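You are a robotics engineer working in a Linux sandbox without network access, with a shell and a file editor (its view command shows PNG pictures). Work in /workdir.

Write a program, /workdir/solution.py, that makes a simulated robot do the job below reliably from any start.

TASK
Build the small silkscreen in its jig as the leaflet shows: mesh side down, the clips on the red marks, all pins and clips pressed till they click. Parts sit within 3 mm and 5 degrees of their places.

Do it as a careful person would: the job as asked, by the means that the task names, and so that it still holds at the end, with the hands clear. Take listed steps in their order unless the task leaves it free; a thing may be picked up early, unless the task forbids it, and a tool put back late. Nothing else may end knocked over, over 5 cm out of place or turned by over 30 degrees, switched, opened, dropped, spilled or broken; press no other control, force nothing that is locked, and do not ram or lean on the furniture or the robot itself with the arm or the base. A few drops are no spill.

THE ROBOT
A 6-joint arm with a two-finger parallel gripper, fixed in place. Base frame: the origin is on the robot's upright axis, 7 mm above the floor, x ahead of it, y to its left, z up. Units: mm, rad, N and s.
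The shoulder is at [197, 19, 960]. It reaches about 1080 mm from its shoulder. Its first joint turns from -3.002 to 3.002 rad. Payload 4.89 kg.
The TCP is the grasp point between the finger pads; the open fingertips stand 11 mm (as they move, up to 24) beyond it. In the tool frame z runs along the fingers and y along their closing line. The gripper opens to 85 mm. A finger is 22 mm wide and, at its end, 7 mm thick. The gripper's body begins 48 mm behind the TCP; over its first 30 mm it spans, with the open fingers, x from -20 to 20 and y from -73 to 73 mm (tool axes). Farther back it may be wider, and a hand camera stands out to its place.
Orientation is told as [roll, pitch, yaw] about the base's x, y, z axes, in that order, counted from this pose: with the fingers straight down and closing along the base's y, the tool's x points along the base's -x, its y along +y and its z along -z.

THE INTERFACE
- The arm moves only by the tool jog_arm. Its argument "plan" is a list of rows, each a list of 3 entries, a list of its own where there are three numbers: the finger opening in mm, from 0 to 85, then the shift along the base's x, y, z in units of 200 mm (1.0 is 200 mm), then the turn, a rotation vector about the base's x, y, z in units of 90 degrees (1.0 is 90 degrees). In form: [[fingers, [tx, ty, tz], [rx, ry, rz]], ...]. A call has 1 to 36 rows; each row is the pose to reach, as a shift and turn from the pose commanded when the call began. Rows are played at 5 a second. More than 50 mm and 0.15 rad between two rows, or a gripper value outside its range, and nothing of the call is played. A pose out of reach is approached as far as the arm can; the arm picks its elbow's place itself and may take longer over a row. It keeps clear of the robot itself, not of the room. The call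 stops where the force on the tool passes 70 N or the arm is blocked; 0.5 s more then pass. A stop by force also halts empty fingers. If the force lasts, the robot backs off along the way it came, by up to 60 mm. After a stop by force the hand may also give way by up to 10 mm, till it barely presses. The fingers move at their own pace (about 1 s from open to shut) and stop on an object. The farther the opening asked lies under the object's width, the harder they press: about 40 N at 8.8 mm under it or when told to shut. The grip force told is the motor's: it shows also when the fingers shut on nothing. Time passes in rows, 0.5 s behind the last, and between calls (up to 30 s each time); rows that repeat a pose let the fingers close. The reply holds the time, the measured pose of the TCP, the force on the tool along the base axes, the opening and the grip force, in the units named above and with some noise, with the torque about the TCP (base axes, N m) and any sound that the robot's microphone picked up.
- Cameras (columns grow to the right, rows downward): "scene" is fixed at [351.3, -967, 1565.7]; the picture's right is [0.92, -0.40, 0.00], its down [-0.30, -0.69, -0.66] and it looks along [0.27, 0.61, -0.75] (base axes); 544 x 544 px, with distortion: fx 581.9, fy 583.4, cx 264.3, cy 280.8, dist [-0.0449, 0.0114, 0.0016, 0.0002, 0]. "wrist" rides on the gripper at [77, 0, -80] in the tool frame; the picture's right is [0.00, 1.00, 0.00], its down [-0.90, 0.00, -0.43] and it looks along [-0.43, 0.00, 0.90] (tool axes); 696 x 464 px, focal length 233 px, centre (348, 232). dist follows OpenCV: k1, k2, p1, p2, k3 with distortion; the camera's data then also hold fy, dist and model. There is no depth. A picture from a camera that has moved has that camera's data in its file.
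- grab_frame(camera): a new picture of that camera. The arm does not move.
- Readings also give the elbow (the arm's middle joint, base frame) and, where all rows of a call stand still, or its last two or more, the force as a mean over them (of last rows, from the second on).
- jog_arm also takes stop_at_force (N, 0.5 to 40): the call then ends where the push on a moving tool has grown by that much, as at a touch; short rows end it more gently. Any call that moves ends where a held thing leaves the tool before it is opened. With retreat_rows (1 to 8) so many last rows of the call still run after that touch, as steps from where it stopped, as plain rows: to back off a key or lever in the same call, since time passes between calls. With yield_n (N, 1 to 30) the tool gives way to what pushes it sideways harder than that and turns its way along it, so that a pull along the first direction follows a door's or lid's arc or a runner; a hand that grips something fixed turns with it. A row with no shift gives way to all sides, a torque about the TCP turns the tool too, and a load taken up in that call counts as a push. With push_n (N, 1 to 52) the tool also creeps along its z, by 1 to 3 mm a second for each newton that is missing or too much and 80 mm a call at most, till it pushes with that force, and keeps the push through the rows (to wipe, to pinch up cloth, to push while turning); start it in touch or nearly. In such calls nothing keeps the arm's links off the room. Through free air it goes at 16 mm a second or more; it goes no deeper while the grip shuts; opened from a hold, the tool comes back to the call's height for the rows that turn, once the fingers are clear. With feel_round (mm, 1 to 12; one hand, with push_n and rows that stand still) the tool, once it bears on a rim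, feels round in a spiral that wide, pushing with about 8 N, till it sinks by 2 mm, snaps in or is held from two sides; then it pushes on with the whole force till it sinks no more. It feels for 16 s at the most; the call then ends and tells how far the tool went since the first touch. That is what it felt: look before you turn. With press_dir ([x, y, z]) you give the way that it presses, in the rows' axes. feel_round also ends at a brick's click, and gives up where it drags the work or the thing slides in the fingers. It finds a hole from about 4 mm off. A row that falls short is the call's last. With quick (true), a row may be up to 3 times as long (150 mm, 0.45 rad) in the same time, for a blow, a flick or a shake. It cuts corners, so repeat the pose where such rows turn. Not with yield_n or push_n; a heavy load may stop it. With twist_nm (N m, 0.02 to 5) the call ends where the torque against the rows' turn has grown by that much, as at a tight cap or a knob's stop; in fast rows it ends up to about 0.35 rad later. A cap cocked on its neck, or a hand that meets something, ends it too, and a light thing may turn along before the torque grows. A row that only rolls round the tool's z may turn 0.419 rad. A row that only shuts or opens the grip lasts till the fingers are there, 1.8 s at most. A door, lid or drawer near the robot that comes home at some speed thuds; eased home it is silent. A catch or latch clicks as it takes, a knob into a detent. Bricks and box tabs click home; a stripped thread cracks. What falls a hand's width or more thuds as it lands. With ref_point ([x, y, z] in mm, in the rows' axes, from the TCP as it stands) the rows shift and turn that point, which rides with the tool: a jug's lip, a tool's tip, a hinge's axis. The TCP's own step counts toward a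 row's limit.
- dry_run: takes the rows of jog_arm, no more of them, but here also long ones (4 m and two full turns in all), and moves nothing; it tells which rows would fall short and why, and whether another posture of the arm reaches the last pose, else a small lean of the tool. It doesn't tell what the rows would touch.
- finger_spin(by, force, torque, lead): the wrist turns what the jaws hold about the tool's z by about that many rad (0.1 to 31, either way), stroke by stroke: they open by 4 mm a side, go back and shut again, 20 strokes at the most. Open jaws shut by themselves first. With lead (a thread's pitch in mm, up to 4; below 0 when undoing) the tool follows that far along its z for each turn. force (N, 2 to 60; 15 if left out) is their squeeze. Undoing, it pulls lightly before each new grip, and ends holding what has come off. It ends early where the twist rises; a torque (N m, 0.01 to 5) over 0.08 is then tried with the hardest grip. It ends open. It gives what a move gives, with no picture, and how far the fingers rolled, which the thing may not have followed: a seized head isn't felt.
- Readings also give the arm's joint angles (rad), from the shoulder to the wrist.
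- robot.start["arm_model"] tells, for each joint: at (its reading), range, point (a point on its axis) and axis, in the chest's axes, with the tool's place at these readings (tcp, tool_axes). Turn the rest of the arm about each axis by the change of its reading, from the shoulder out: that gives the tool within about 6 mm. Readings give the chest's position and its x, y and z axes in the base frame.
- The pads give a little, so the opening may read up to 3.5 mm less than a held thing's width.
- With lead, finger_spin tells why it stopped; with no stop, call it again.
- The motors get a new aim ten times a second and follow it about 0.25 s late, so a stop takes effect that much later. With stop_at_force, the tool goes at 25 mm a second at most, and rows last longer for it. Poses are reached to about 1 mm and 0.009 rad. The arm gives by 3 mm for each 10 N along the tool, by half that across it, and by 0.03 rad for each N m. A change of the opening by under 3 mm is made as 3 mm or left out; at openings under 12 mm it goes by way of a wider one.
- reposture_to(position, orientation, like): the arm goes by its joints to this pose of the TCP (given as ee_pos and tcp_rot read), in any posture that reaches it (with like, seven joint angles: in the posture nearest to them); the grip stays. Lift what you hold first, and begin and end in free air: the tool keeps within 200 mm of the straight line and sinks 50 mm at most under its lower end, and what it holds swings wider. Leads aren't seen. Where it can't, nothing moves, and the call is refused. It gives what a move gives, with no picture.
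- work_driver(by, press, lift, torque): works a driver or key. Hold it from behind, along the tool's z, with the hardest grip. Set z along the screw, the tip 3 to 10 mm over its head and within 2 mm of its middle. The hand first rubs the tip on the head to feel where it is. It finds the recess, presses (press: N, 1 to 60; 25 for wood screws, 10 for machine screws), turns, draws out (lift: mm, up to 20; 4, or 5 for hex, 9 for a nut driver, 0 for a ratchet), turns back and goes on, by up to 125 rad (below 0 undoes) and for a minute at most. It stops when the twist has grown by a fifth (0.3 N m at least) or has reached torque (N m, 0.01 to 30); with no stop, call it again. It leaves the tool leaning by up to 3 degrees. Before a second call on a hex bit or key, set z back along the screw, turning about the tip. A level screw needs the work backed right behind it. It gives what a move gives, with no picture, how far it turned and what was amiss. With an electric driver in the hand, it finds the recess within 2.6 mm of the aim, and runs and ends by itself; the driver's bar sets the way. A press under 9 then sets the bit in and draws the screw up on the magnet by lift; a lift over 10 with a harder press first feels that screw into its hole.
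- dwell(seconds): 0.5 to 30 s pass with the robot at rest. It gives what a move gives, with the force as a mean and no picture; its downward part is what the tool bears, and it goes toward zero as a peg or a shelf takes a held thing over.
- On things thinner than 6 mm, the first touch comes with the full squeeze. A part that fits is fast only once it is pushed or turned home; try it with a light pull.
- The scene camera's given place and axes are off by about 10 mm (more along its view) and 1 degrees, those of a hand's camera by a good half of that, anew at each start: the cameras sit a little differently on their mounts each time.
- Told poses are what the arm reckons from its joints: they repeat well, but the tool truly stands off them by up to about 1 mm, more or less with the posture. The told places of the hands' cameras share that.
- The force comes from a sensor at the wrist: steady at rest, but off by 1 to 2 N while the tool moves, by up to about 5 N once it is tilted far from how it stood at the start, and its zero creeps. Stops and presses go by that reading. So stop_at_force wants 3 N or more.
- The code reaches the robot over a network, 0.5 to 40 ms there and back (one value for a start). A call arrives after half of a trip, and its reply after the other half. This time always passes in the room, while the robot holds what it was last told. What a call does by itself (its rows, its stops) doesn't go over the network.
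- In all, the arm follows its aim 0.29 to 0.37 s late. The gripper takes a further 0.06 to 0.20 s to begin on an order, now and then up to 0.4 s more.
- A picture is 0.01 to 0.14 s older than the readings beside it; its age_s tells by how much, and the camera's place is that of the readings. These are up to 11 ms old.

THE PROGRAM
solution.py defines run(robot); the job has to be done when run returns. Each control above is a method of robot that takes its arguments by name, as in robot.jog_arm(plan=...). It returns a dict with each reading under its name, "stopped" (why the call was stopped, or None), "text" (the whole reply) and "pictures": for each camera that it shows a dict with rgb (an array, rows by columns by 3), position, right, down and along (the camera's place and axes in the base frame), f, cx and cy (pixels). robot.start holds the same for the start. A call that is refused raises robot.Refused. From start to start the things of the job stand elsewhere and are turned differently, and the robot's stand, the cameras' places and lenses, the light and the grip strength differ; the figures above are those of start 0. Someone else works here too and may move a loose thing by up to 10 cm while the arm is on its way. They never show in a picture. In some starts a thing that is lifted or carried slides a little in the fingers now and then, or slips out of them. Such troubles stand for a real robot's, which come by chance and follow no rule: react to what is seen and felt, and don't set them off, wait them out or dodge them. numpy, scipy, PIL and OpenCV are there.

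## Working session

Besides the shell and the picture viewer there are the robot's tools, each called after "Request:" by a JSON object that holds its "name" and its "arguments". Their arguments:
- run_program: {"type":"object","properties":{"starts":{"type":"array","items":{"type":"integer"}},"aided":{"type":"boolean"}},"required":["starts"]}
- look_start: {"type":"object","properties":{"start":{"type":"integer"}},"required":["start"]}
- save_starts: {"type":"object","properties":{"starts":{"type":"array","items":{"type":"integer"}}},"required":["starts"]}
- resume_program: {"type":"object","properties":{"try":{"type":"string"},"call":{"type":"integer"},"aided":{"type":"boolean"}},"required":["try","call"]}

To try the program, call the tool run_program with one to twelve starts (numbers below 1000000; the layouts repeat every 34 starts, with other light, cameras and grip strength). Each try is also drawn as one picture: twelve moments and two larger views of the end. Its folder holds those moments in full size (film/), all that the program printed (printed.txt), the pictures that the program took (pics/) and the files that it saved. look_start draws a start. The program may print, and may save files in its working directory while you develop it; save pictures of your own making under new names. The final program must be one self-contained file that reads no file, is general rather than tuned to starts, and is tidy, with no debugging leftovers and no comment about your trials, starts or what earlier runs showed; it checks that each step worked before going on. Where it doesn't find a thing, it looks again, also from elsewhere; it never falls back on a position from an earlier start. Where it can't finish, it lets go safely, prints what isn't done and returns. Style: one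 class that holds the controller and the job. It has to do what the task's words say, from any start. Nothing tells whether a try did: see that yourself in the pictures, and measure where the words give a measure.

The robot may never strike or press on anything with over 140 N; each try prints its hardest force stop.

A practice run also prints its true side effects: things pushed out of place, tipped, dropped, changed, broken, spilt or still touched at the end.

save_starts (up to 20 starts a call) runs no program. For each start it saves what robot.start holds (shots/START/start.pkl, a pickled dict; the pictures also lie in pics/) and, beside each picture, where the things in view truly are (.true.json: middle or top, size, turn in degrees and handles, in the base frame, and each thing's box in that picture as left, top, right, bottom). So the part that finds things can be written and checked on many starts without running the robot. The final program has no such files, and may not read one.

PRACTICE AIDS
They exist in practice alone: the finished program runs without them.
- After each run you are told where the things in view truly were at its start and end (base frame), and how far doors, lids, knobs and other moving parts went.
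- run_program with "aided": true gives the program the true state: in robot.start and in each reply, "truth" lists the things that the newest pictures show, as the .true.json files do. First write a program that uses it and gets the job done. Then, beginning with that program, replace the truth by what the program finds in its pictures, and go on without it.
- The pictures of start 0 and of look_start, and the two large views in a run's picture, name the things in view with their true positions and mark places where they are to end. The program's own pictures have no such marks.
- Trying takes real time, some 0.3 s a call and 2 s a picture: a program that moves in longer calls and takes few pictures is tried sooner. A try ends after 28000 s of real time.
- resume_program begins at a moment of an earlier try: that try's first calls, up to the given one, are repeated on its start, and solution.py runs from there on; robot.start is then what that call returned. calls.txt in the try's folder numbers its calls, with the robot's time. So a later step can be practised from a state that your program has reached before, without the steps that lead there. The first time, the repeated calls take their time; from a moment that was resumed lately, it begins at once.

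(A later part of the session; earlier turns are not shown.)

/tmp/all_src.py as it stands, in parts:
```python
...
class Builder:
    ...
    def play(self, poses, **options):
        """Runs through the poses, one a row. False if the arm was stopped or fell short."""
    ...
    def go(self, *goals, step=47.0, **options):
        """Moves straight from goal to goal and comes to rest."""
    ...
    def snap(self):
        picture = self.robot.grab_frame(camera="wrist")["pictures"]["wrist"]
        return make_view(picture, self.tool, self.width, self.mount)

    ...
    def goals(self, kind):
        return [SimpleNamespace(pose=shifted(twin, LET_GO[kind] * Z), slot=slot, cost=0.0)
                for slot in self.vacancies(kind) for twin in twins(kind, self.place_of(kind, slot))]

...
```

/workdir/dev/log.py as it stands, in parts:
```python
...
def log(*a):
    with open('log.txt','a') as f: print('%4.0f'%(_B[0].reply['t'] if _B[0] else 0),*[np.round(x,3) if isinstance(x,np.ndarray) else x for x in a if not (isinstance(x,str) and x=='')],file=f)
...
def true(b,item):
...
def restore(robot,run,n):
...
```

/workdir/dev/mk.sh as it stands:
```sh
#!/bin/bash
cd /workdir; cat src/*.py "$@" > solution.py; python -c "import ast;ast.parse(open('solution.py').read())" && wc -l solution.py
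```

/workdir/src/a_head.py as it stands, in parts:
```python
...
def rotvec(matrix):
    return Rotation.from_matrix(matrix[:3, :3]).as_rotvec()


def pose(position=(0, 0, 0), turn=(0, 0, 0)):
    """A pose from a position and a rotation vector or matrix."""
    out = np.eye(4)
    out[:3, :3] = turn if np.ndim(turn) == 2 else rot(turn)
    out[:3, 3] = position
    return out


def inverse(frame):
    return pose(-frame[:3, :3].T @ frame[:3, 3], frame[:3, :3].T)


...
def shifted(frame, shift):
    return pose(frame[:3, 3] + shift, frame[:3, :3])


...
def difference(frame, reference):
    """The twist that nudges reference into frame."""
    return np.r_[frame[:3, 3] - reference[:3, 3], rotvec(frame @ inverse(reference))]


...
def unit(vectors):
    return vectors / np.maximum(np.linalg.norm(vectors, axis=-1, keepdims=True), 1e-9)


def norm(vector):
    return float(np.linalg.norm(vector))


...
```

```bash
cd /workdir && cat dev/sum.py dev/lib.py dev/v1.py dev/t12.py dev/t13.py dev/t14.py; ls runs | tail -20; cat runs/016_start28/log.txt | cut -c1-220
```

```text
import sys,glob,re
for d in sorted(glob.glob(f'/workdir/runs/{sys.argv[1]}_start*'),key=lambda d:int(d.split('start')[1])):
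    try: L=open(d+'/log.txt').read().split('\n')
    except Exception: print(d,'no log'); continue
    ev=[l for l in L if re.search('TROUBLE|GAVE|SLID',l)]
    print(d.split('/')[-1],L[-2][:40].strip(),'| snaps',sum('snap' in l for l in L),'presses',sum(' press ' in l for l in L),'puts',sum(' put ' in l for l in L),'stages',sum('slot None' in l for l in L),'slid',sum('SLID' in l for l in L))
    for l in ev:
        if 'SLID' not in l: print('     ',re.sub(r'stopped in row \d+: ','',l)[:150])
import sys,glob,pickle,time,json,os
sys.path.insert(0,'/workdir/dev')
from mont import mont
_src=''.join(open(_f).read() for _f in sorted(glob.glob('/workdir/src/*.py'))); open('/tmp/all_src.py','w').write(_src); exec(compile(_src,'/tmp/all_src.py','exec'))
np.set_printoptions(precision=3,suppress=True,linewidth=170)
def oldviews(run):
    out=[]
    for f in sorted(glob.glob(f'/workdir/runs/{run}/v*.pkl')):
        r=pickle.load(open(f,'rb'))
        if r['pic']['rgb'].shape[1]==696: out.append(make_view(r['pic'],pose(r['p'],r['R']),r['g']))
    return out
def show(view,items=(),S=1.5,blockers=np.zeros((0,5,3)),hand=False,radius=1.5,crop=None,half=60):
    im=((np.clip(view.rgb,0,255)[:,:,::-1]/255)**0.8*255).astype(np.uint8)
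    if hand: im[view.free==0,0]=150
    o=np.zeros(2); size=(int(im.shape[1]*S),int(im.shape[0]*S))
    if crop is not None: o=project(view,np.array(crop,float))-half; size=(int(2*half*S),)*2
    im=cv2.warpAffine(im,np.array([[S,0,-o[0]*S],[0,S,-o[1]*S]]),size,flags=cv2.INTER_CUBIC)
    for it in items:
        s=trace(view,it,radius,blockers)
        if s is None: continue
        for u,m,g in zip(project(view,s.points),s.miss,s.strength):
            c=(0,255,0) if abs(m)<0.8 and g>0.4 else (255,0,255)
            cv2.circle(im,tuple(np.round((u-o)*S).astype(int).tolist()),1,c,-1)
    return im

def getview(run,n,mount=None):
    r=pickle.load(open(f'/workdir/runs/{run}/v{n:03d}.pkl','rb')); v=make_view(r['pic'],r['tool'],r['width'],r['mount'] if mount is None else mount); v.n=n; return v
def truth(s): return json.load(open(f'/workdir/shots/{s%34}/pics/000_scene.true.json'))['things']
def survey_run(s): return '%03d_start%d'%(10 if s<12 else 11 if s<23 else 12,s)
def load_survey(s):
    run=survey_run(s); st=pickle.load(open(f'/workdir/runs/{run}/state.pkl','rb'))
    return st,[getview(run,n,st['mount']) for n in st['survey']]
KIND={'long frame bar':'long bar','short frame bar':'short bar','yellow mesh panel':'panel','corner pin':'pin','red frame clip':'clip'}
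def parts(s): return [(KIND[t['name']],np.array(t['centre']),t) for t in truth(s) if t['name'] in KIND]
import sys
exec(open('/workdir/dev/lib.py').read())
run=sys.argv[1]; ims=[];lab=[]
S=float(os.environ.get('S',1)); cols=int(os.environ.get('C',2))
for a in sys.argv[2:]:
    n=int(a); r=pickle.load(open(f'/workdir/runs/{run}/v{n:03d}.pkl','rb')); v=getview(run,n)
    items=[thing(k,p) for k,p,_ in r['world']]+([thing(r['held'],r['tool']@r['grip'])] if r['held'] else [])
    if os.environ.get('N'): items=[]
    im=show(v,items,S,bulk([i for i in items]))
    if os.environ.get('K'):
        x0,y0,x1,y1=[int(int(k)*S) for k in os.environ['K'].split(',')]; im=im[y0:y1,x0:x1].copy()
    ims.append(im); lab.append(a)
mont(ims,cols,'/workdir/view/a.png',1,lab)
exec(open('/workdir/dev/lib.py').read())
from multiprocessing import Pool
cv2.setNumThreads(1)
def offline(s):
    st,S=load_survey(s); b=Builder.__new__(Builder); b.loose,b.built,b.held=[],[],None; b.settle_on(st['jig']); b.mount=st['mount']
    b.board=tint(b.jig,COLOURS['jig'][0],S,NO_BOXES); return b,S
MID={'pin':(0,0,-3.5),'clip':(0,0,7.3)}
def err(s,it): return min((norm(apply(it.pose,MID.get(it.kind,(0,0,10)))-c),t['tilt']) for k,c,t in parts(s) if k==it.kind)
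def job(s):
    b,S=offline(s); t=time.time(); b.find(S); out=f'{s:2d} {time.time()-t:.0f}s jig {support(b.jig,S,bulk(b.loose)):.2f} n={len(b.loose)} '
    for it in b.loose:
        e,tl=err(s,it); tilt=np.degrees(np.arccos(it.pose[2,2]))
        if e>2.5 or it.merit<0.4 or abs(tilt-tl)>9: out+=f'[{it.kind} e{e:.1f} m{it.merit:.2f} t{tilt:.0f}/{tl}] '
    F=[(o.merit,o.kind,o.score) for o in b.options if err(s,o)[0]>12]
    out+=' false %.2f %s %.2f'%max(F)
    sc,P=spot_leaflet(plan_maps(S,b.at_jig(0,0,-9),np.arange(-470,470,1.5),np.arange(40,290,1.5)))
    return out+f' leaf {sc:.2f}',(b.jig.pose,[(it.kind,it.pose) for it in b.loose],b.at_jig(0,0,-9)@P)
if __name__=='__main__':
    with Pool(2) as p: R=p.map(job,range(34))
    for r in R: print(r[0])
    pickle.dump([r[1] for r in R],open('/workdir/dev/worlds.pkl','wb'))
exec(open('/workdir/dev/lib.py').read())
from multiprocessing import Pool
W=pickle.load(open('/workdir/dev/worlds.pkl','rb'))
def world(s):
    J,L,P=W[s]; b=Builder.__new__(Builder); b.loose,b.built,b.held=[thing(k,p) for k,p in L],[],None; b.settle_on(J)
    b.leaflets=[leaflet_box(P),leaflet_box(b.at_jig(640,105,-9),300),leaflet_box(b.at_jig(-760,105,-9),300)]; b.opening=b.width=85
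    for it in b.loose:
        if it.kind=='pin':
            m=apply(it.pose,(0,0,-3.5)); e,t=min(((norm(m-c),t) for k,c,t in parts(s) if k=='pin'),key=lambda a:a[0])
            if e<8 and t['tilt']<170:
                p=pose((0,0,b.bench()),Z*heading(it.pose,2))@pin_rest(np.radians(t['tilt'])); it.pose=shifted(p,(m-apply(p,(0,0,-3.5)))*(1,1,0))
    return b
def job(s):
    b=world(s); out=f'{s:2d}'; t=time.time()
    for kind in PLACES:
        out+=' |'
        while b.vacancies(kind):
            P=[(b.plan(it,b.goals(kind),b.obstacles(it)),it) for it in b.loose if it.kind==kind]
            w,it=min(P,key=lambda a:a[0].cost if a[0] else 99)
            slot=w.goal.slot if w else b.vacancies(kind)[0]
            if not w: out+=' NONE(%d)'%np.degrees(np.arccos(it.pose[2,2]))
            elif kind=='pin': out+=' %.1f:%d/%d%s'%(w.cost,np.degrees(np.arccos(-(it.pose@w.grasp.tool)[2,2])),np.degrees(np.arccos(-w.grasp.tool[2,2])),'v' if w.grasp.tool[2,0]>0 else '')
            else: out+=' %.1f'%w.cost
            b.loose=[o for o in b.loose if o is not it]; it.pose=b.place_of(kind,slot); it.slot=slot; b.built.append(it)
    return out+' %.0fs'%(time.time()-t)
if __name__=='__main__':
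    with Pool(2) as p: print('\n'.join(p.map(job,range(34))))
exec(open('/workdir/dev/t13.py').read().split('def job')[0])
def job(s):
    b=world(s); b.chance=np.random.default_rng(0); b.setbacks=0; out=f'{s:2d}'; t=time.time()
    for kind in PLACES:
        n=0
        while b.vacancies(kind) and n<12:
            n+=1
            for it in [it for it in b.loose if it.kind==kind][::-1]:
                w=b.choose(it)
                if w.cost<np.inf: break
            else:
                out+=f' [{kind} NONE {apply(inverse(b.jig.pose),it.pose[:3,3]).round()} r{norm(it.pose[:2,3]):.0f}]'; w=SimpleNamespace(cost=0,goal=SimpleNamespace(slot=b.vacancies(kind)[0]))
            b.loose=[o for o in b.loose if o is not it]
            if w.goal.slot is None:
                out+=f' {kind[0]}{"S" if w.grasp.exact else "R%.0f:"%w.grasp.width}{w.cost-4:.1f}'; it.pose=w.goal.pose
                if kind=='pin': it.pose=pose((*it.pose[:2,3],b.bench()),Z*heading(it.pose,2))@pin_rest(1.6)
                it.fetched+=1; b.loose.append(it); continue
            if w.cost>4.5: out+=f' {kind[0]}{w.cost:.1f}'
            it.pose=b.place_of(kind,w.goal.slot); it.slot=w.goal.slot; b.built.append(it)
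    return out+' %.0fs'%(time.time()-t)
if __name__=='__main__':
    with Pool(2) as p: print('\n'.join(p.map(job,range(34))))
012_start26
012_start27
012_start28
012_start29
012_start30
012_start31
012_start32
012_start33
013_start3
013_start5
014_start5
015_start5
016_start0
016_start15
016_start16
016_start2
016_start28
016_start3
016_start7
016_start8
  74 inspect long bar [16, 17] merit 0.88 tilt 0.2 [-154.2    -8.29   -8.72] T [ 0.4 -0.6 -1. ] tilt 0/0
  74   way cost 0.0 slot 0 lean 0/0 cam low 38.0 38.0
  78   hover 18 [ 0.13  0.05 -0.04] support 0.91
  82   shut short -0.6 22.1 45.5
  83   in hand 19 [-0.08  0.1  -0.  ] sure 0.80 w 22.1 T [ 0.3  0.  -0.9] tilt 0/0
  86   in hand 20 [-0.29 -0.08 -0.  ] sure 0.78 w 22.1 T [ 0.1  0.4 -1.1] tilt 0/0
  90   put (0, 0) short 0.4 [-0.11 -0.14] [-1.3  0.4  3.9]
 102   sits [21, 22] [ 0.   69.42  0.42] [0.23 0.23 0.61 0.61] support 0.87
 111 inspect long bar [23, 24] merit 0.81 tilt 0.4 [-283.24   11.23   -8.92] T [-0.2 -0.3 -0.8] tilt 0/0
 111   way cost 0.0 slot 1 lean 0/0 cam high 38.0 38.0
 114   hover 25 [0.14 0.14 0.07] support 0.85
 119   shut short -0.4 22.1 45.7
 120   in hand 26 [ 0.06 -0.1  -0.  ] sure 0.80 w 22.1 T [-0.5  0.2 -0.9] tilt 0/0
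 124   in hand 27 [ 0.05 -0.55  0.  ] sure 0.78 w 22.1 T [ 0.4  0.6 -0.9] tilt 0/0
 127   put (0, 0) short 0.2 [ 0.18 -0.45] [0.2 0.4 3. ]
 139   sits [28, 29] [ -0.06 -69.54   0.4 ] [0.35 0.35 0.45 0.45] support 0.85
 148 inspect short bar [30, 31] merit 0.93 tilt 0.4 [-223.23 -190.83   -9.1 ] T [-0.2 -0.6 -0.6] tilt 0/0
 148   way cost 0.3 slot 0 lean 0/0 cam high 38.0 38.0
 151   hover 32 [ 0.18 -0.13  0.03] support 0.85
 156   shut short -0.6 22.1 45.9
 157   in hand 33 [-0.32 -0.01  0.  ] sure 0.83 w 22.1 T [-0.3 -0.4 -0.1] tilt 0/0
 160   in hand 34 [-0.28 -0.37  0.01] sure 0.84 w 22.1 T [-0.5  0.2 -0. ] tilt 0/0
 163   put (0, 0) short 0.1 [ 0.12 -0.28] [ 0.4 -0.6  2.2]
 175   sits [35, 36] [94.55 -0.12  0.4 ] [0.74 0.74 0.05 0.05] support 0.81
 185 inspect short bar [37, 38] merit 0.96 tilt 0.9 [-227.9  -142.91   -9.11] T [-0.  -0.4 -0.6] tilt 0/1
 185   way cost 0.0 slot 1 lean 1/0 cam high 38.0 38.0
 188   hover 39 [ 0.05 -0.06  0.12] support 0.78
 192   shut short -0.2 22.1 46.0
 194   in hand 40 [-0.09  0.22 -0.01] sure 0.91 w 22.1 T [-0.5 -0.4  0.1] tilt 0/1
 197   in hand 41 [ 0.13  0.01 -0.  ] sure 0.84 w 22.1 T [-0.  -0.8 -0.7] tilt 1/0
 200   put (0, 0) short 0.3 [-0.17 -0.36] [-1.  -0.1  3.4]
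 212   sits [42, 43] [-94.53  -0.35   0.28] [ 0.76  0.76 -0.2  -0.2 ] support 0.86
 221 inspect pin [44, 45] merit 0.51 tilt 77.2 [ 195.65 -125.16   -1.71] T [-0.3 -0.  -0.2] tilt 76/77
 221   way cost 4.5 slot None lean 0/0 cam high 32.0 32.0
 224   hover 46 [ 0.03  0.07 -0.06] support 0.65
 229   shut short -0.5 15.6 45.2
 230   in hand 47 [-1.76  1.59 -0.08] sure 0.80 w 15.6 T [ 0.7 -0.  -0.3] tilt 76/76
 230   SLID
 235   in hand 48 [-1.21  1.86  0.01] sure 0.70 w 15.6 T [ 1.4 -0.5  1.5] tilt 80/76
 235   SLID
 238   put (0, 0) short -1.3 [0.17 0.01] [ 0.2 -0.7  0.2]
 250 inspect pin [49, 50] merit 0.66 tilt 77.6 [-207.02 -116.78   -1.58] T [-0.4 -0.1 -0.3] tilt 76/78
 250   way cost 1.7 slot 3 lean 41/35 cam high 32.0 32.0
 260   hover 51 [-0.32  0.03 -0.03] support 0.63
 265   shut short 0.2 15.6 45.1
 266   in hand 52 [-0.9   1.14  0.04] sure 0.89 w 15.6 T [-0.  -0.1 -0.3] tilt 76/76
 271   in hand 53 [-1.45  1.75  0.05] sure 1.00 w 15.6 T [-0.3  0.3  0.1] tilt 0/0
 271   SLID
 274   put (0, 0) short 2.2 [ 0.29 -0.06] [1.6 0.4 8.3]
 286   press 52 touch 13.0 end [ 1.96 -2.48 -0.7 ] heard: snap
 296 inspect pin [54, 55] merit 0.63 tilt 77.9 [ 130.46 -133.88   -1.59] T [-0.1 -0.2 -0.4] tilt 76/78
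 296   way cost 1.9 slot 1 lean 41/35 cam high 32.0 32.0
 301   hover 56 [-0.76  0.08 -0.02] support 0.61
 305   shut short -0.2 15.6 45.8
 306   in hand 57 [-0.1   0.75  0.04] sure 0.93 w 15.6 T [ 0.6 -0.1  0.5] tilt 76/76
 316   in hand 58 [-1.06  1.79  0.04] sure 0.96 w 15.6 T [-0.2 -0.8 -0.3] tilt 1/0
 316   SLID
 319   put (0, 0) short 1.5 [0.14 0.72] [2.5 0.  6.8]
 328   press 52 touch -4.6 end [-0.25  1.04 -4.6 ]
 329 TROUBLE a pin doesn't sit in its place None [ 94.5  -69.69  76.62]
 357 found [('pa', 0.8), ('cl', 0.81), ('cl', 0.75), ('cl', 0.72), ('cl', 0.71), ('pi', np.float32(0.7)), ('pi', np.float32(0.56)), ('pi', np.float32(0.31))] missing [] 59 73
 369 inspect pin [74, 75] merit 0.67 tilt 79.8 [  81.92 -116.44   -1.11] T [-0.6 -0.6 -0.9] tilt 76/80
 369   way cost 3.2 slot 1 lean 41/35 cam high 22.0 32.0
 377   hover 76 [-0.53 -0.85  0.  ] support 0.68
 381   shut short -0.0 15.6 45.9
 382   in hand 77 [0.16 0.44 0.05] sure 0.81 w 15.6 T [ 0.1  0.3 -0.7] tilt 76/76
 389   in hand 78 [-1.61  2.36  0.05] sure 0.97 w 15.6 T [ 0.2 -0.4 -0.6] tilt 0/0
 389   SLID
 393   put (0, 0) short 2.6 [0.09 0.62] [ 0.9 -1.   1.9]
 404   press 52 touch 11.7 end [ 3.95 -2.66 -0.5 ] heard: snap
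 413 inspect pin [79, 80] merit 0.62 tilt 85.5 [ -97.88 -115.09   -1.8 ] T [-0.7 -0.3  0.4] tilt 92/86
 413   way cost 5.5 slot None lean 0/0 cam low 46.695542540958975 46.695542540958975 ROUGH
 416   hover 81 [-0.68 -0.49  0.01] support 0.71
 421   shut short -0.9 29.9 46.7
 428   put (0, 0) short -1.6 [-0.25 -0.48] [-0.3  0.1  0.3]
 438 inspect pin [82, 83] merit 0.67 tilt 89.8 [-207.52 -119.11   -0.86] T [ 0.4  0.2 -0.8] tilt 92/90
 438   way cost 4.6 slot 0 lean 48/44 cam high 32.0 32.0
 448   hover 84 [-0.13  0.22 -0.03] support 0.54
 452   shut short -0.5 15.2 45.6
 454   in hand 85 [-0.49  1.16  0.04] sure 0.74 w 15.2 T [ 0.8 -0.9 -0.5] tilt 92/92
 458   in hand 86 [-0.85  1.65  0.03] sure 0.95 w 15.2 T [ 0.  -0.6 -0.8] tilt 0/0
 458   SLID
 461   put (0, 0) short 2.4 [ 0.1  -0.25] [0.2 2.3 7. ]
 473   press 52 touch 11.8 end [-1.23 -1.33 -0.4 ] heard: snap
 474 TROUBLE a pin can't be looked at None [95.89 67.86 54.62]
 503 found [('pa', 0.78), ('cl', 0.82), ('cl', 0.78), ('cl', 0.75), ('cl', 0.74), ('pi', np.float32(0.34))] missing [] 87 101
 503 TROUBLE a pin can't be looked at None [ 89.86  87.56 158.82]
 536 found [('pa', 0.77), ('cl', 0.76), ('cl', 0.75), ('cl', 0.74), ('cl', 0.69), ('pi', np.float32(0.32))] missing [] 102 116
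 536 TROUBLE a pin can't be looked at None [103.88  62.59 158.42]
 544 GAVE UP a pin can't be looked at
```

```bash
cd /workdir && cat runs/016_start0/log.txt | cut -c1-220; ls runs/016_start0 | head -20
```

```text
  72 inspect long bar [16, 17] merit 0.70 tilt 0.1 [-154.45    5.05   -8.73] T [-0.7  0.1  0. ] tilt 0/0
  72   way cost 0.0 slot 0 lean 0/0 cam low 38.0 38.0
  75   hover 18 [ 0.31  0.24 -0.01] support 0.86
  80   shut short 0.2 21.9 39.6
  80   in hand 19 [0.17 0.13 0.  ] sure 0.78 w 21.9 T [-1.   0.6  0.5] tilt 0/0
  84   in hand 20 [-0.1   0.04 -0.  ] sure 0.79 w 21.9 T [-0.5  1.1  0.3] tilt 0/0
  87   put (0, 0) short 0.5 [-0.46 -0.22] [ 0.  -0.3  2.3]
  99   sits [21, 22] [-0.25 69.54  0.19] [0.11 0.11 0.26 0.26] support 0.89
 107 inspect long bar [23, 24] merit 0.84 tilt 0.2 [-206.24 -136.97   -8.71] T [-0.9 -0.   0. ] tilt 0/0
 107   way cost 0.0 slot 1 lean 0/0 cam high 38.0 38.0
 111   hover 25 [-0.02 -0.07  0.06] support 0.89
 115   shut short 0.0 21.9 39.7
 116   in hand 26 [-0.12  0.04 -0.  ] sure 0.87 w 21.9 T [-1.   0.7  0.3] tilt 0/0
 118   in hand 27 [-0.34 -0.08 -0.  ] sure 0.87 w 21.9 T [0.2 0.6 0.7] tilt 0/0
 121   put (0, 0) short 0.0 [ 0.07 -0.29] [0.4 0.2 2.6]
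 133   sits [28, 29] [  0.1  -69.11   0.29] [0.23 0.23 0.35 0.35] support 0.80
 141 inspect short bar [30, 31] merit 0.91 tilt 0.3 [-232.9  -205.86   -8.87] T [-1.1 -0.   0.2] tilt 0/0
 141   way cost 0.0 slot 0 lean 0/0 cam high 38.0 38.0
 145   hover 32 [-0.21 -0.21  0.04] support 0.71
 149   shut short 0.2 21.9 40.0
 150   in hand 33 [ 0.07 -0.67  0.01] sure 0.81 w 21.9 T [ 0.   0.9 -0.4] tilt 0/1
 154   in hand 34 [-0.37 -0.23  0.  ] sure 0.85 w 21.9 T [-1.   0.4  0.2] tilt 1/0
 157   put (0, 0) short 0.2 [0.28 0.25] [0.4 2.  1.6]
 169   sits [35, 36] [94.25  0.2   0.11] [ 0.4   0.4  -0.18 -0.18] support 0.83
 180 inspect short bar [37, 38] merit 0.90 tilt 0.3 [-296.65   53.41   -9.02] T [-0.4  0.5  0.3] tilt 0/0
 180   way cost 0.0 slot 1 lean 0/0 cam high 38.0 38.0
 183   hover 39 [ 0.27  0.19 -0.07] support 0.83
 187   shut short 0.0 21.9 39.6
 188   in hand 40 [ 0.35 -0.03  0.  ] sure 0.82 w 21.9 T [-0.6  0.3  0.7] tilt 0/1
 190   in hand 41 [ 0.51 -0.4   0.  ] sure 0.81 w 21.9 T [-1.4 -0.   0.3] tilt 0/0
 194   put (0, 0) short -0.2 [ 0.33 -0.38] [-0.6  0.6  5.2]
 205   sits [42, 43] [-93.81  -0.24   0.23] [ 0.54  0.54 -0.08 -0.08] support 0.85
 214 inspect pin [44, 45] merit 0.61 tilt 78.3 [ 114.95 -145.41   -1.15] T [-1.   0.4  0.2] tilt 76/78
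 214   way cost 1.9 slot 3 lean 41/35 cam high 32.0 32.0
 220   hover 46 [-0.06 -0.51  0.01] support 0.62
 224   shut short 0.3 15.7 39.9
 225   in hand 47 [0.   0.67 0.05] sure 0.81 w 15.7 T [-0.2  0.3  1.4] tilt 76/76
 229   in hand 48 [-1.09  1.53  0.03] sure 0.96 w 15.7 T [-0.6  0.8 -0.2] tilt 1/0
 229   SLID
 232   put (0, 0) short 0.2 [ 0.42 -0.11] [-1.3 -0.4  3.3]
 243   press 52 touch 6.6 end [ 1.23 -1.17 -0.6 ] heard: snap
 253 inspect pin [49, 50] merit 0.72 tilt 78.1 [  75.58 -210.94   -1.4 ] T [ 0.1 -0.   0.4] tilt 76/78
 253   way cost 1.7 slot 1 lean 41/35 cam high 32.0 32.0
 258   hover 51 [-0.07 -0.15  0.  ] support 0.73
 262   shut short -0.8 15.7 39.7
 263   in hand 52 [ 0.01 -0.51  0.03] sure 0.79 w 15.7 T [-0.4  0.5  0.4] tilt 76/76
 269   in hand 53 [-2.    2.05  0.04] sure 0.96 w 15.7 T [0.1 0.3 0.5] tilt 1/0
 269   SLID
 272   put (0, 0) short -0.4 [0.37 0.9 ] [ 0.6 -0.9  2.9]
 284   press 52 touch 6.5 end [ 0.51  0.77 -0.6 ] heard: snap
 294 inspect pin [54, 55] merit 0.62 tilt 92.4 [-120.63 -198.19   -0.86] T [-1.2  0.2  0. ] tilt 91/92
 294   way cost 4.7 slot None lean 7/7 cam high 32.0 32.0
 297   hover 56 [-0.09  0.15 -0.05] support 0.60
 302   shut short -0.7 15.9 39.7
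 303   in hand 57 [-2.28  3.06 -0.05] sure 0.75 w 15.9 T [-1.   0.9 -0.2] tilt 91/92
 303   SLID
 305   in hand 58 [-0.39  0.34 -0.03] sure 0.93 w 15.9 T [0.6 1.1 3.5] tilt 95/92
 308   put (0, 0) short -1.8 [-0.02  0.3 ] [-0.6 -0.4  0. ]
 320 inspect pin [59, 60] merit 0.33 tilt 73.9 [-192.54 -133.72   -1.24] T [1.4 1.9 1.5] tilt 92/74
 320 TROUBLE a pin isn't where it was None [-246.34 -143.2    59.12]
 348 found [('pa', 0.81), ('cl', 0.74), ('cl', 0.7), ('cl', 0.68), ('cl', 0.63), ('pi', np.float32(0.49)), ('pi', np.float32(0.3))] missing [] 61 75
 363 inspect pin [76, 77] merit 0.57 tilt 77.4 [-212.01  -46.57   -1.66] T [-0.7  0.3  0.7] tilt 76/77
 363   way cost 3.4 slot 0 lean 41/35 cam low 32.0 32.0
 367   hover 78 [ 0.64 -0.42 -0.01] support 0.57
 371   shut short -0.4 15.9 40.4
 372   in hand 79 [-1.69  1.17 -0.04] sure 0.82 w 15.9 T [-1.3  1.2  0.5] tilt 76/76
 372   SLID
 376   in hand 80 [-4.35  6.19  0.04] sure 0.85 w 15.9 T [-0.2  0.2  3.8] tilt 3/0
 376   SLID
 380   put (0, 0) short -0.9 [-0.14 -0.48] [-1.1  1.6  0.7]
 391   press 52 touch 13.8 end [ 2.37 -0.58 11.8 ]
 398   press 52 touch 10.8 end [ 1.87  2.82 -0.6 ] heard: snap
 406 inspect pin [81] merit 0.25 tilt 105.2 [380.17 121.46   2.03] T [-79.3 281.1  14.4] tilt 1/105
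 406 TROUBLE a pin isn't where it was None [352.88  39.33  55.22]
 442 found [('pa', 0.75), ('cl', 0.8), ('cl', 0.77), ('cl', 0.75), ('cl', 0.7), ('pi', np.float32(0.28))] missing [] 82 96
 457 inspect pin [97, 98] merit 0.39 tilt 94.0 [-194.62 -131.11   -1.32] T [-1.2 -0.1  0.4] tilt 92/94
 457   way cost 4.8 slot None lean 14/14 cam high 32.0 32.0
 460   hover 99 [-0.03 -0.19  0.02] support 0.43
 465   shut short -0.1 15.9 39.7
 466   in hand 100 [-2.07  2.48 -0.08] sure 0.68 w 15.9 T [-0.3  0.2  0.7] tilt 91/92
 466   SLID
 467   in hand 101 [-0.09 -0.25 -0.04] sure 0.80 w 15.9 T [0.2 0.9 4.1] tilt 96/92
 470   put (0, 0) short -1.2 [ 0.02 -0.14] [-0.5 -0.6 -0.2]
 482 inspect pin [102, 103] merit 0.03 tilt 90.5 [-279.78  -61.05   -0.78] T [ 9.1 -4.8 -0.9] tilt 76/91
 482 TROUBLE a pin isn't where it was None [-332.66  -78.11   59.32]
 512 found [('pa', 0.79), ('cl', 0.73), ('cl', 0.72), ('cl', 0.69), ('cl', 0.69), ('pi', np.float32(0.69))] missing [] 104 118
 527 inspect pin [119, 120] merit 0.57 tilt 77.8 [-273.    -51.35   -1.33] T [-0.7  0.5  0.4] tilt 76/78
 527   way cost 2.4 slot 2 lean 48/28 cam high 32.0 32.0
 537   hover 121 [ 0.03 -0.46 -0.07] support 0.79
 542   shut short -0.0 15.7 39.6
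 543   in hand 122 [-2.    1.3   0.04] sure 0.80 w 15.7 T [-0.8 -0.5  0.7] tilt 76/76
 543   SLID
 546   in hand 123 [-0.02 -0.24 -0.01] sure 0.95 w 15.7 T [0.2 2.8 1.3] tilt 3/0
 549   put (0, 0) short 8.3 [0.44 0.02] [-0.4  1.4  0.7]
 550   in hand 124 [-0.32 -0.16 -0.  ] sure 0.87 w 15.7 T [1.  2.3 1.7] tilt 2/0
 553   put (1, 0) short 8.2 [-0.04  0.19] [-0.8  1.9  0.6]
 554   in hand 125 [ 0.1  -0.53 -0.01] sure 0.89 w 15.7 T [0.8 2.  1.3] tilt 3/0
 557   put (-1, 0) short 1.8 [ 0.21 -0.15] [-2.1  1.6  7. ]
 569   press 52 touch 14.1 end [-2.44 -2.36 -0.6 ] heard: snap
 579   sits [126, 127] [ 0.16 70.52 -0.28] [-0.   -0.   -0.59 -0.59] support 0.83
 587   sits [128, 129] [  0.31 -68.59   0.23] [-0.69 -0.69  1.14  1.14] support 0.89
 596   sits [130, 131] [94.37  0.26 -0.01] [-0.05 -0.05  0.04  0.04] support 0.79
 604   sits [132, 133] [-93.73   0.4    0.44] [-0.19 -0.19  1.08  1.08] support 0.72
 614 inspect panel [134, 135] merit 0.75 tilt 0.1 [251.47  23.63  -8.89] T [-0.1  0.2  0.2] tilt 0/0
 614   way cost 1.3 slot 0 lean 11/11 cam high 22.1 22.1
 617   hover 136 [ 0.09 -0.29  0.08] support 0.83
 622   shut short -0.1 5.9 38.7
 622   in hand 137 [ 0.17 -0.12  0.  ] sure 0.83 w 5.9 T [-0.3  0.9 -0.3] tilt 0/0
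 630   in hand 138 [0.48 0.36 0.  ] sure 0.82 w 5.9 T [ 0.  -0.2 -0.5] tilt 0/0
 633   put (0, 0) short -1.1 [0.7  0.21] [ 0.1  0.4 -1.2]
 645   sits [139, 140] [1.01 1.25 0.09] [-0.28  0.04  0.13  0.45] support 0.77
 651 inspect clip [141, 142] merit 0.83 tilt 0.9 [185.85 -89.25  -8.13] T [-0.1  0.9  0.1] tilt 0/1
 651   way cost 0.5 slot 2 lean 1/1 cam low 52.2 52.2
 655   hover 143 [ 0.03 -0.07 -0.08] support 0.75
 659   shut short -0.5 36.5 39.9
 660   in hand 144 [ 0.71  0.6  -0.02] sure 0.75 w 36.5 T [-0.3  0.4 -1. ] tilt 0/1
 663   in hand 145 [0.38 1.23 0.06] sure 0.81 w 36.5 T [-0.2  1.  -0.5] tilt 1/0
 666   put (0, 0) short 1.5 [ 0.35 -0.35] [0.2 0.9 6. ]
 677   press 52 touch 1.8 end [ 0.22 -0.56 -0.2 ] heard: snap
 687 inspect clip [146, 147] merit 0.75 tilt 0.4 [ 267.65 -176.08   -8.06] T [-0.3  0.4  0.1] tilt 0/0
 687   way cost 0.6 slot 0 lean 0/0 cam low 52.2 52.2
 693   hover 148 [ 0.16  0.35 -0.05] support 0.55
 698   shut short -0.2 36.5 39.9
 698   in hand 149 [0.91 0.48 0.09] sure 0.80 w 36.5 T [-0.2 -0.1 -0.4] tilt 0/0
 698   SLID
 706   in hand 150 [-1.92  1.15 -0.06] sure 0.90 w 36.5 T [-0.5  1.2  0.1] tilt 4/0
 706   SLID
 709   put (0, 0) short 10.7 [-0.01  0.43] [0.3 0.5 0.8]
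 710   in hand 151 [-0.4   0.42 -0.01] sure 0.96 w 36.5 T [-0.4 -0.3  1.1] tilt 1/0
 713   put (1, 0) short 0.1 [0.39 0.21] [-0.1  0.3  2.7]
 723   press 52 touch 1.9 end [ 1.34  0.07 -0.1 ] heard: snap
 732 inspect clip [152, 153] merit 0.86 tilt 0.6 [  45.79 -121.06   -7.64] T [-0.1 -0.1 -0.3] tilt 0/1
 732   way cost 2.9 slot 1 lean 23/22 cam low 46.2 52.2
 734   hover 154 [0.45 0.35 0.04] support 0.87
 738   shut short -0.8 36.5 39.9
 739   in hand 155 [ 0.14  0.18 -0.  ] sure 1.06 w 36.5 T [-0.6  0.1 -1.2] tilt 0/1
 742   in hand 156 [0.07 0.65 0.05] sure 0.99 w 36.5 T [-0.7 -0.4 -0.8] tilt 1/0
 745   put (0, 0) short 2.1 [-0.18 -0.35] [-0.4  0.2  6.8]
 756   press 52 touch 2.0 end [ 0.03  0.42 -0.2 ] heard: snap
 766 inspect clip [157, 158] merit 0.82 tilt 0.5 [ 188.51 -201.9    -8.06] T [-0.1  0.6  0.1] tilt 0/0
 766   way cost 0.7 slot 3 lean 0/0 cam low 52.2 52.2
 772   hover 159 [ 0.06  0.16 -0.1 ] support 0.81
 776   shut short -0.1 36.5 39.5
 778   in hand 160 [1.34 0.   0.09] sure 0.79 w 36.5 T [ 0.   0.7 -0.4] tilt 0/0
 778   SLID
 780   in hand 161 [-0.68  0.14 -0.03] sure 0.92 w 36.5 T [-0.3 -0.2 -0.1] tilt 4/0
 783   put (0, 0) short 1.9 [ 0.26 -0.34] [-1.3  1.5  6.3]
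 794   press 52 touch 1.9 end [-0.19 -0.92 -0.1 ] heard: snap
 797 DONE
calls.txt
film
film.png
log.txt
pics
printed.txt
solution.py
v000.pkl
v001.pkl
v002.pkl
v003.pkl
v004.pkl
v005.pkl
v006.pkl
v007.pkl
v008.pkl
v009.pkl
v010.pkl
v011.pkl
v012.pkl
```

```bash
cd /workdir && cat dev/x6.py; echo ----; cat dev/x5.py | head -60; awk 'NR>=125 && NR<=160' runs/016_start0/calls.txt | cut -c1-200
```

```text
def run(robot):
    b=restore(robot,'013_start5',119)
    clips={c.slot:c for c in b.built if c.kind=='clip'}
    J=b.jig.pose[:3,:3]
    def press(c,dx=0,dy=0):
        tool=tool_pose(apply(c.pose,(0,0,CLIP_HEIGHT))+J@(dx,dy,0)+(fingertip(0)-PAD_GIVE)*Z,heading(c.pose)+np.pi/2)
        b.travel(shifted(tool,15*Z),0.0); b.set_fingers(0.0)
        ok=b.go(shifted(tool,-3*Z),step=4.0,stop_at_force=4); z0=difference(b.tool,tool)[2]
        b.play([b.aim]*12,push_n=52); h=heard(b); log('slot',c.slot,(dx,dy),'touch %.1f push %.1f'%(z0,difference(b.tool,tool)[2]),h)
        b.go(shifted(tool,20*Z)); return 'snap' in h
    def shove(c,dx,dy):
        tool=tool_pose(apply(c.pose,(0,0,6))+(fingertip(36))*Z,heading(c.pose)+np.pi/2)
        b.travel(shifted(tool,20*Z),48.0); b.set_fingers(48.0); b.go(tool,step=6.0,stop_at_force=5); b.set_fingers(26.0)
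        p=b.tool; b.go(shifted(b.aim,J@(dx,dy,0))); log(' shoved',J.T@difference(b.tool,p)[:3],J.T@b.force,heard(b))
        b.set_fingers(48.0); b.go(shifted(tool,20*Z)); b.snap(); log(true(b,c))
    c=clips[0]
    for d in ((0,-10),(0,10),(-9,0),(9,0)):
        if press(c,*d): break
    c=clips[2]
    for d in ((-1.2,0),(-1.2,0),(-1.2,0)):
        shove(c,*d)
        if press(c): break
    for yaw in (0,np.pi):
        b.look_at(apply(clips[0].pose,(0,0,10)),125,[heading(b.jig.pose)+yaw])
----
def run(robot):
    b=Builder(robot); t0=_tm.time()
    v=b.find_jig()
    views=b.calibrate(v)
    S=b.survey([(-100,40),(-300,40),(-200,-95),(-300,-210),(-100,-210),(0,-95),(100,-210),(290,-210),(200,-95),(290,40),(100,40)],245)
    b.adjust(views+S,(2,1.5,1.5),0.01); print(b.jig.pose[2,3].round(1),difference(b.mount,np.eye(4)),round(support(b.jig,S)[0],2),len(S))
    _pk.dump(dict(jig=b.jig.pose,mount=b.mount,cal=[v.n for v in views],survey=[v.n for v in S]),open('state.pkl','wb'))
125 195.7 s jog_arm
126 198.9 s jog_arm
127 199.0 s grab_frame
128 203.8 s jog_arm
129 205.1 s jog_arm
130 205.1 s grab_frame
131 208.3 s jog_arm
132 208.4 s grab_frame
133 213.2 s jog_arm
134 214.4 s jog_arm
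135 214.5 s grab_frame
136 219.7 s jog_arm
137 219.8 s grab_frame
138 220.8 s jog_arm
139 222.5 s jog_arm
140 224.2 s jog_arm
141 225.2 s jog_arm
142 225.2 s grab_frame
143 228.9 s jog_arm
144 228.9 s grab_frame
145 230.0 s jog_arm
146 232.0 s jog_arm
147 233.4 s jog_arm
148 234.5 s jog_arm
149 237.1 s jog_arm
150 238.1 s jog_arm
151 240.0 s jog_arm
152 243.4 s jog_arm
153 244.4 s jog_arm
154 246.4 s jog_arm
155 246.5 s grab_frame
156 251.3 s jog_arm
157 252.6 s jog_arm
158 252.6 s grab_frame
159 257.6 s jog_arm
160 257.6 s grab_frame
```

```bash
cd /workdir && cat runs/016_start28/printed.txt | tail -20; awk 'NR>=238 && NR<=254' runs/016_start28/calls.txt | cut -c1-200; for s in 2 8; do echo == $s; grep -A200 "inspect pin" runs/016_start$s/log.txt | cut -c1-190 | head -80; done
```

```text
Not done: a pin can't be looked at
238 382.2 s grab_frame
239 387.5 s jog_arm
240 389.4 s jog_arm
241 389.4 s grab_frame
242 390.5 s jog_arm
243 392.9 s jog_arm
244 394.3 s jog_arm
245 395.4 s jog_arm
246 398.2 s jog_arm
247 399.3 s jog_arm
248 400.7 s jog_arm
249 403.7 s jog_arm
250 404.8 s jog_arm
251 407.0 s jog_arm
252 407.0 s grab_frame
253 412.1 s jog_arm
254 413.3 s jog_arm
== 2
 214 inspect pin [44, 45] merit 0.75 tilt 77.4 [  41.58 -115.44   -1.7 ] T [ 0.5 -0.5  0.6] tilt 76/77
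 214   way cost 2.9 slot 2 lean 41/35 cam high 22.0 32.0
 222   hover 46 [-0.36 -0.41  0.01] support 0.81
 227   shut short -0.4 15.9 40.4
 228   in hand 47 [ 0.26 -0.62  0.04] sure 0.83 w 15.9 T [ 0.4 -0.9  1.3] tilt 76/76
 231   in hand 48 [-0.45  1.58 -0.01] sure 0.91 w 15.7 T [ 0.4 -0.4 -0.2] tilt 2/0
 231   SLID
 234   put (0, 0) short 2.2 [ 0.3  -0.34] [-0.8  1.   6.4]
 246   press 52 touch 8.7 end [-2.13 -3.51 -0.6 ] heard: snap
 252 inspect pin [49, 50] merit 0.62 tilt 85.0 [ 138.86 -139.71   -1.2 ] T [ 1.5 -1.1 -0.4] tilt 76/85
 252   way cost 3.4 slot 1 lean 41/44 cam high 32.0 32.0
 255   hover 51 [ 0.04  0.   -0.  ] support 0.59
 259   shut short -0.7 15.7 40.5
 260   in hand 52 [-0.43  0.45 -0.12] sure 0.94 w 15.7 T [ 0.5 -0.9 -0.6] tilt 76/85
 260   SLID
 264   in hand 53 [-0.76  0.68 -0.01] sure 0.96 w 15.7 T [ 0.1 -0.6  0.2] tilt 3/0
 267   put (0, 0) short -0.1 [ 0.07 -0.05] [-1.9  1.4  3. ]
 278   press 52 touch 6.5 end [ 0.74  0.07 -0.5 ] heard: snap
 287 inspect pin [54, 55] merit 0.51 tilt 91.3 [  93.31 -161.58   -0.99] T [ 0.2 -1.8  0. ] tilt 92/91
 287   way cost 5.5 slot None lean 0/0 cam low 24.822526157748968 24.822526157748968 ROUGH
 291   hover 56 [ 0.2  -0.7   0.01] support 0.65
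 295   shut short -0.4 7.6 41.0
 302   put (0, 0) short -1.3 [0.11 0.14] [ 0.1  0.2 -0.1]
 313 inspect pin [57, 58] merit 0.58 tilt 92.2 [-235.42  -90.36   -1.  ] T [ 0.6 -0.7 -0. ] tilt 92/92
 313   way cost 4.4 slot 3 lean 48/44 cam high 32.0 32.0
 323   hover 59 [-0.27  0.13 -0.05] support 0.66
 327   shut short -0.3 15.1 41.1
 328   in hand 60 [ 0.41 -0.1   0.03] sure 0.91 w 15.1 T [ 0.9 -1.   0.8] tilt 91/92
 335   in hand 61 [0.38 1.25 0.03] sure 1.01 w 15.1 T [ 0.  -0.3  0.2] tilt 1/0
 338   put (0, 0) short 4.1 [-0.25  0.08] [-2.3  0.3  1.6]
 346   press 52 touch -4.7 end [ 0.39  0.24 -4.7 ]
 347 TROUBLE a pin doesn't sit in its place None [-94.91 -67.98  76.42]
 372 found [('pa', 0.88), ('cl', 0.83), ('cl', 0.81), ('cl', 0.8), ('cl', 0.72), ('pi', np.float32(0.45)), ('pi', np.float32(0.34))] missing [] 62 76
 387 inspect pin [77, 78] merit 0.42 tilt 90.8 [-140.34    7.     -0.59]
 387   way cost 5.4 slot None lean 0/0 cam low 45.31525603609191 45.31525603609191 ROUGH
 394   hover 79 [-0.23 -0.3  -0.01] support 0.54
 399   shut short -0.6 30.0 40.3
 407   put (0, 0) short -0.5 [ 0.49 -0.37] [-0.6 -0.8  2. ]
 417 inspect pin [80, 81] merit 0.53 tilt 95.9 [-236.85  -87.97   -0.9 ]
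 417   way cost 4.3 slot 3 lean 48/44 cam high 32.0 32.0
 422   hover 82 [0.14 0.   0.  ] support 0.35
 426   shut short -0.3 15.7 40.9
 427   in hand 83 [-0.72  1.18 -0.22] sure 0.53 w 15.7
 427   SLID
 432   in hand 84 [-0.79  1.96 -0.02] sure 0.94 w 15.7
 432   SLID
 435   put (0, 0) short 7.7 [0.39 0.03] [-1.2  0.8 -0.5]
 436   in hand 85 [-0.47 -0.04  0.01] sure 0.86 w 15.7
 439   put (1, 0) short 7.7 [-0.47 -0.06] [-1.4  0.  -0.1]
 440   in hand 86 [-0.25  0.48  0.  ] sure 0.87 w 15.7
 443   put (-1, 0) short -0.4 [ 0.44 -0.38] [-1.5 -1.1  2.5]
 454   press 52 touch 5.9 end [ 0.89 -0.76 -0.8 ] heard: snap
 462 inspect pin [87] merit 0.40 tilt 93.8 [466.35 -30.25  -1.51]
 462 TROUBLE no pin can be taken None [370.13 -44.08  41.32]
 493 found [('pa', 0.82), ('cl', 0.83), ('cl', 0.82), ('cl', 0.81), ('cl', 0.73), ('pi', np.float32(0.49))] missing [] 88 102
 504 inspect pin [103] merit 0.13 tilt 106.1 [206.01 242.79   2.33]
 504 TROUBLE a pin isn't where it was None [209.82 166.14  73.82]
 532 found [('pa', 0.89), ('cl', 0.79), ('cl', 0.76), ('cl', 0.75), ('cl', 0.73), ('pi', np.float32(0.37))] missing [] 104 116
 541 inspect pin [117] merit 0.44 tilt 93.6 [466.64 -30.12  -1.82]
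 541 TROUBLE no pin can be taken None [369.82 -43.    43.32]
 543 GAVE UP no pin can be taken
== 8
 278 inspect pin [62, 63] merit 0.77 tilt 77.5 [  17.93 -131.12   -1.53] T [-1.1 -0.2  0.3] tilt 76/77
 278   way cost 6.9 slot None lean 0/0 cam low 26.829383702929842 32.829383702929846 ROUGH
 280   hover 64 [ 0.39  0.29 -0.02] support 0.65
 284   shut short -0.2 16.3 41.7
 292   put (0, 0) short -1.2 [ 0.25 -0.16] [-0.4  0.1  0.7]
 303 inspect pin [65, 66] merit 0.61 tilt 77.6 [-221.89 -103.84   -1.43] T [-0.6 -0.4  0.2] tilt 76/78
 303   way cost 2.3 slot 1 lean 41/35 cam high 32.0 32.0
 315   hover 67 [-0.32  0.01 -0.05] support 0.63
 319   shut short 0.0 15.7 41.9
 320   in hand 68 [-0.39  1.14  0.02] sure 0.92 w 15.7 T [-0.2 -0.6  0.5] tilt 75/76
 330   in hand 69 [-1.14  1.7   0.03] sure 0.98 w 15.7 T [-0.9 -0.5 -0.3] tilt 1/0
 330   SLID
 332   put (0, 0) short 8.8 [-0.09 -0.4 ] [-2.2  1.7  1.8]
 333   in hand 70 [-0.07 -0.03 -0.  ] sure 1.00 w 15.7 T [-1.7 -2.2  0.6] tilt 2/1
 336   put (1, 0) short 8.7 [0.11 0.14] [-2.4  1.5  1.8]
 337   in hand 71 [-0.08  0.34 -0.  ] sure 0.97 w 15.7 T [-1.9 -1.5  0.6] tilt 2/0
 340   put (-1, 0) short -0.4 [ 0.61 -0.04] [-3.2  2.5  3.7]
 352   press 52 touch 7.1 end [ 0.49  0.01 -0.4 ] heard: snap
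 362 inspect pin [72, 73] merit 0.66 tilt 105.2 [  71.12 -104.9     1.65] T [-0.8 -0.9 -0.5] tilt 105/105
 362   way cost 6.8 slot None lean 0/0 cam low 35.19354634639986 35.19354634639986 ROUGH
 371   hover 74 [ 0.02 -0.5  -0.04] support 0.72
 376   shut short -0.4 18.2 41.5
 383   put (0, 0) short -1.0 [-0.29 -0.45] [-0.3  0.8  2.1]
 394 inspect pin [75, 76] merit 0.05 tilt 76.9 [-218.73 -104.73   -0.92] T [ 0.8 -9.  -0.3] tilt 76/77
 394 TROUBLE a pin isn't where it was None [-269.63  -78.99   61.42]
 422 found [('pa', 0.82), ('cl', 0.81), ('cl', 0.75), ('cl', 0.75), ('cl', 0.74), ('pi', np.float32(0.67)), ('pi', np.float32(0.59)), ('pi', np.float32(0.54))] missing [] 77 91
 438 inspect pin [92, 93] merit 0.66 tilt 77.6 [-209.81 -104.     -1.48] T [-0.4 -0.4  0.2] tilt 76/78
 438   way cost 2.1 slot 2 lean 41/35 cam high 32.0 32.0
 443   hover 94 [-0.1   0.14 -0.03] support 0.60
 447   shut short 0.3 15.7 41.9
 448   in hand 95 [-0.16  0.22  0.04] sure 0.92 w 15.7 T [-0.1  0.1  1.2] tilt 76/76
 452   in hand 96 [-0.6   0.63  0.03] sure 1.03 w 15.7 T [-0.  -0.2  0.7] tilt 0/0
 456   put (0, 0) short 3.0 [-0.27 -0.29] [ 0.5 -0.8  3.2]
 467   press 52 touch 13.9 end [-2.   -2.24 -0.5 ] heard: snap
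 478 inspect pin [97, 98] merit 0.66 tilt 77.6 [ 202.07 -163.97   -1.14] T [-0.7 -0.2 -0.1] tilt 76/78
 478   way cost 4.0 slot 3 lean 34/42 cam low 32.0 32.0
 482   hover 99 [ 0.29 -1.04 -0.05] support 0.80
 486   shut short -0.7 16.0 41.7
 488   in hand 100 [-1.08  1.39  0.04] sure 0.84 w 16.0 T [-0.6  1.5  0.9] tilt 76/76
 488   SLID
 491   in hand 101 [ 0.11 -0.35 -0.01] sure 0.99 w 16.0 T [-0.  -0.5  3.7] tilt 2/0
 494   put (0, 0) short 0.3 [0.59 0.43] [-3.   2.7  4.8]
 505   press 52 touch 13.8 end [ 0.39 -0.71 -0.4 ] heard: snap
 515 inspect pin [102, 103] merit 0.51 tilt 88.2 [  45.59 -194.81   -0.83] T [-0.2 -0.7 -0. ] tilt 92/88
 515   way cost 5.5 slot None lean 0/0 cam low 46.74924271582199 46.74924271582199 ROUGH
 518   hover 104 [-0.16 -0.06 -0.04] support 0.67
 522   shut short -0.4 30.4 42.0
 530   put (0, 0) short -1.3 [-0.7   0.55] [-1.6  0.7  1.3]
 540 inspect pin [105, 106] merit 0.73 tilt 92.2 [-220.8  -105.35   -0.85] T [-0.3 -0.4 -0.3] tilt 92/92
 540   way cost 4.7 slot 0 lean 48/44 cam high 32.0 32.0
 549   hover 107 [-0.17  0.09 -0.04] support 0.58
 554   shut short 0.2 15.4 41.5
 555   in hand 108 [-0.93  0.63  0.04] sure 0.97 w 15.4 T [ 0.1 -0.5  0.1] tilt 91/92
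 560   in hand 109 [-1.88  3.09  0.13] sure 0.90 w 15.4 T [ 0.  -0.2  0.6] tilt 0/0
 560   SLID
 564   put (0, 0) short 1.7 [-0.57 -0.59] [-0.2 -4.3 10.5]
 576   press 52 touch 13.7 end [ 4.49  0.08 11.9 ]
 583   press 52 touch 13.6 end [ 2.79 -1.22 12.3 ]
 584 TROUBLE a pin doesn't sit in its place None [95.36 65.58 67.92]
 613 found [('pa', 0.84), ('cl', 0.86), ('cl', 0.77), ('cl', 0.76), ('cl', 0.76), ('pi', np.float32(0.5))] missing [] 110 124
 646 inspect pin [125, 126] merit 0.11 tilt 105.5 [182.37 254.33  21.66] T [-190.9   79.8    6.4] tilt 31/105
 646 TROUBLE a pin isn't where it was None [181.83 193.17 110.42]
 676 found [('pa', 0.85), ('cl', 0.83), ('cl', 0.81), ('cl', 0.78), ('cl', 0.77), ('pi', np.float32(0.46))] missing [] 127 141
 708 inspect pin [142, 143] merit 0.41 tilt 72.4 [114.09 233.55  30.75] T [-168.6   18.8   -0.7] tilt 31/72
 708 TROUBLE no pin can be taken None [109.57 214.33 130.72]
 710 GAVE UP no pin can be taken
```

```bash
cd /workdir && cat > dev/x7.py <<'EOF'
def run(robot):
    b=restore(robot,'016_start0',48); b.opening=0.0
    b.built=[t for t in b.built]
    goal=min((g for g in b.goals('pin') if g.slot==3),key=lambda g:norm(rotvec(g.pose@inverse(b.tool@b.grip))))
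    T0=goal.pose@inverse(b.grip)
    along=unit(T0[:3,0]*(1,1,0)); side=np.cross(Z,along); F=np.array([along,side,Z])
    def state(tag):
        b.snap(); b.held.pose=b.tool@b.grip; log('   ',tag,true(b,b.held),'w',b.width)
    for a,s in ((0,0),(1,0),(-1,0),(0,1),(0,-1),(2,0),(-2,0),(0,2),(0,-2),(0,0)):
        tool=shifted(T0,a*along+s*side)
        b.go(shifted(tool,13*Z)); b.play([b.aim]*3); f0=b.force
        b.go(shifted(tool,-1.0*Z),step=2.0,stop_at_force=8); st=b.reply['stopped']; d=F@difference(b.tool,tool)[:3]
        b.play([b.aim]*3)
        log((a,s),d,'f',F@(b.force-f0),st and st[-60:])
        b.go(shifted(tool,18*Z)); state('up')
EOF
dev/mk.sh dev/log.py dev/x7.py
```

```text
1291 solution.py
```

Request:
{"name": "resume_program", "arguments": {"try": "016_start0", "call": 144, "aided": true}}

```text
start 0: the program ran to its end; ended at 298 s after 60 calls; force stops 0; side effects: sf pin3 is still touched; picture: runs/017_start0/film.png
truly, at the start (base frame, mm): long frame bar middle [687.0, -241.0, 743.0], turned -1.0 degrees; short frame bar middle [470.0, -180.0, 743.0], turned -83.0 degrees; long frame bar middle [541.0, -201.0, 743.0], turned 96.0 degrees; short frame bar middle [724.0, -95.0, 743.0], turned -162.0 degrees; yellow mesh panel middle [739.0, -644.0, 743.0], turned -86.0 degrees; corner pin middle [493.0, -485.0, 740.0], turned 90.0 degrees; corner pin middle [490.0, -292.0, 741.0], turned 164.0 degrees; corner pin middle [634.0, -189.0, 740.0], turned -22.0 degrees; corner pin middle [558.0, -518.0, 740.0], turned 99.0 degrees; red frame clip middle [509.0, -599.0, 741.0], turned -42.0 degrees; red frame clip middle [578.0, -451.0, 741.0], turned -140.0 degrees; red frame clip middle [541.0, -676.0,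 741.0], turned 50.0 degrees; red frame clip middle [621.0, -587.0, 741.0], turned -82.0 degrees
truly, at the end (base frame, mm): long frame bar middle [764.0, -390.0, 752.0], turned -85.0 degrees; short frame bar middle [703.0, -489.0, 754.0], turned 4.0 degrees; long frame bar middle [626.0, -400.0, 763.0], turned 95.0 degrees; short frame bar middle [686.0, -300.0, 765.0], turned -175.0 degrees; yellow mesh panel middle [739.0, -644.0, 743.0], turned -86.0 degrees; corner pin middle [493.0, -485.0, 740.0], turned 90.0 degrees; corner pin middle [490.0, -292.0, 741.0], turned 164.0 degrees; corner pin middle [634.0, -189.0, 740.0], turned -22.0 degrees; corner pin middle [618.0, -307.0, 785.0], turned 140.0 degrees; red frame clip middle [509.0, -599.0, 741.0], turned -42.0 degrees; red frame clip middle [578.0, -451.0, 741.0], turned -140.0 degrees; red frame clip middle [541.0, -676.0, 741.0], turned 50.0 degrees; red frame clip middle [621.0, -587.0, 741.0], turned -82.0 degrees; silkscreen leaflet middle [927.0, -388.0, 866.0], turned -84.0 degrees; framed glass middle [752.0, 66.0, 739.0], turned 5.0 degrees
```

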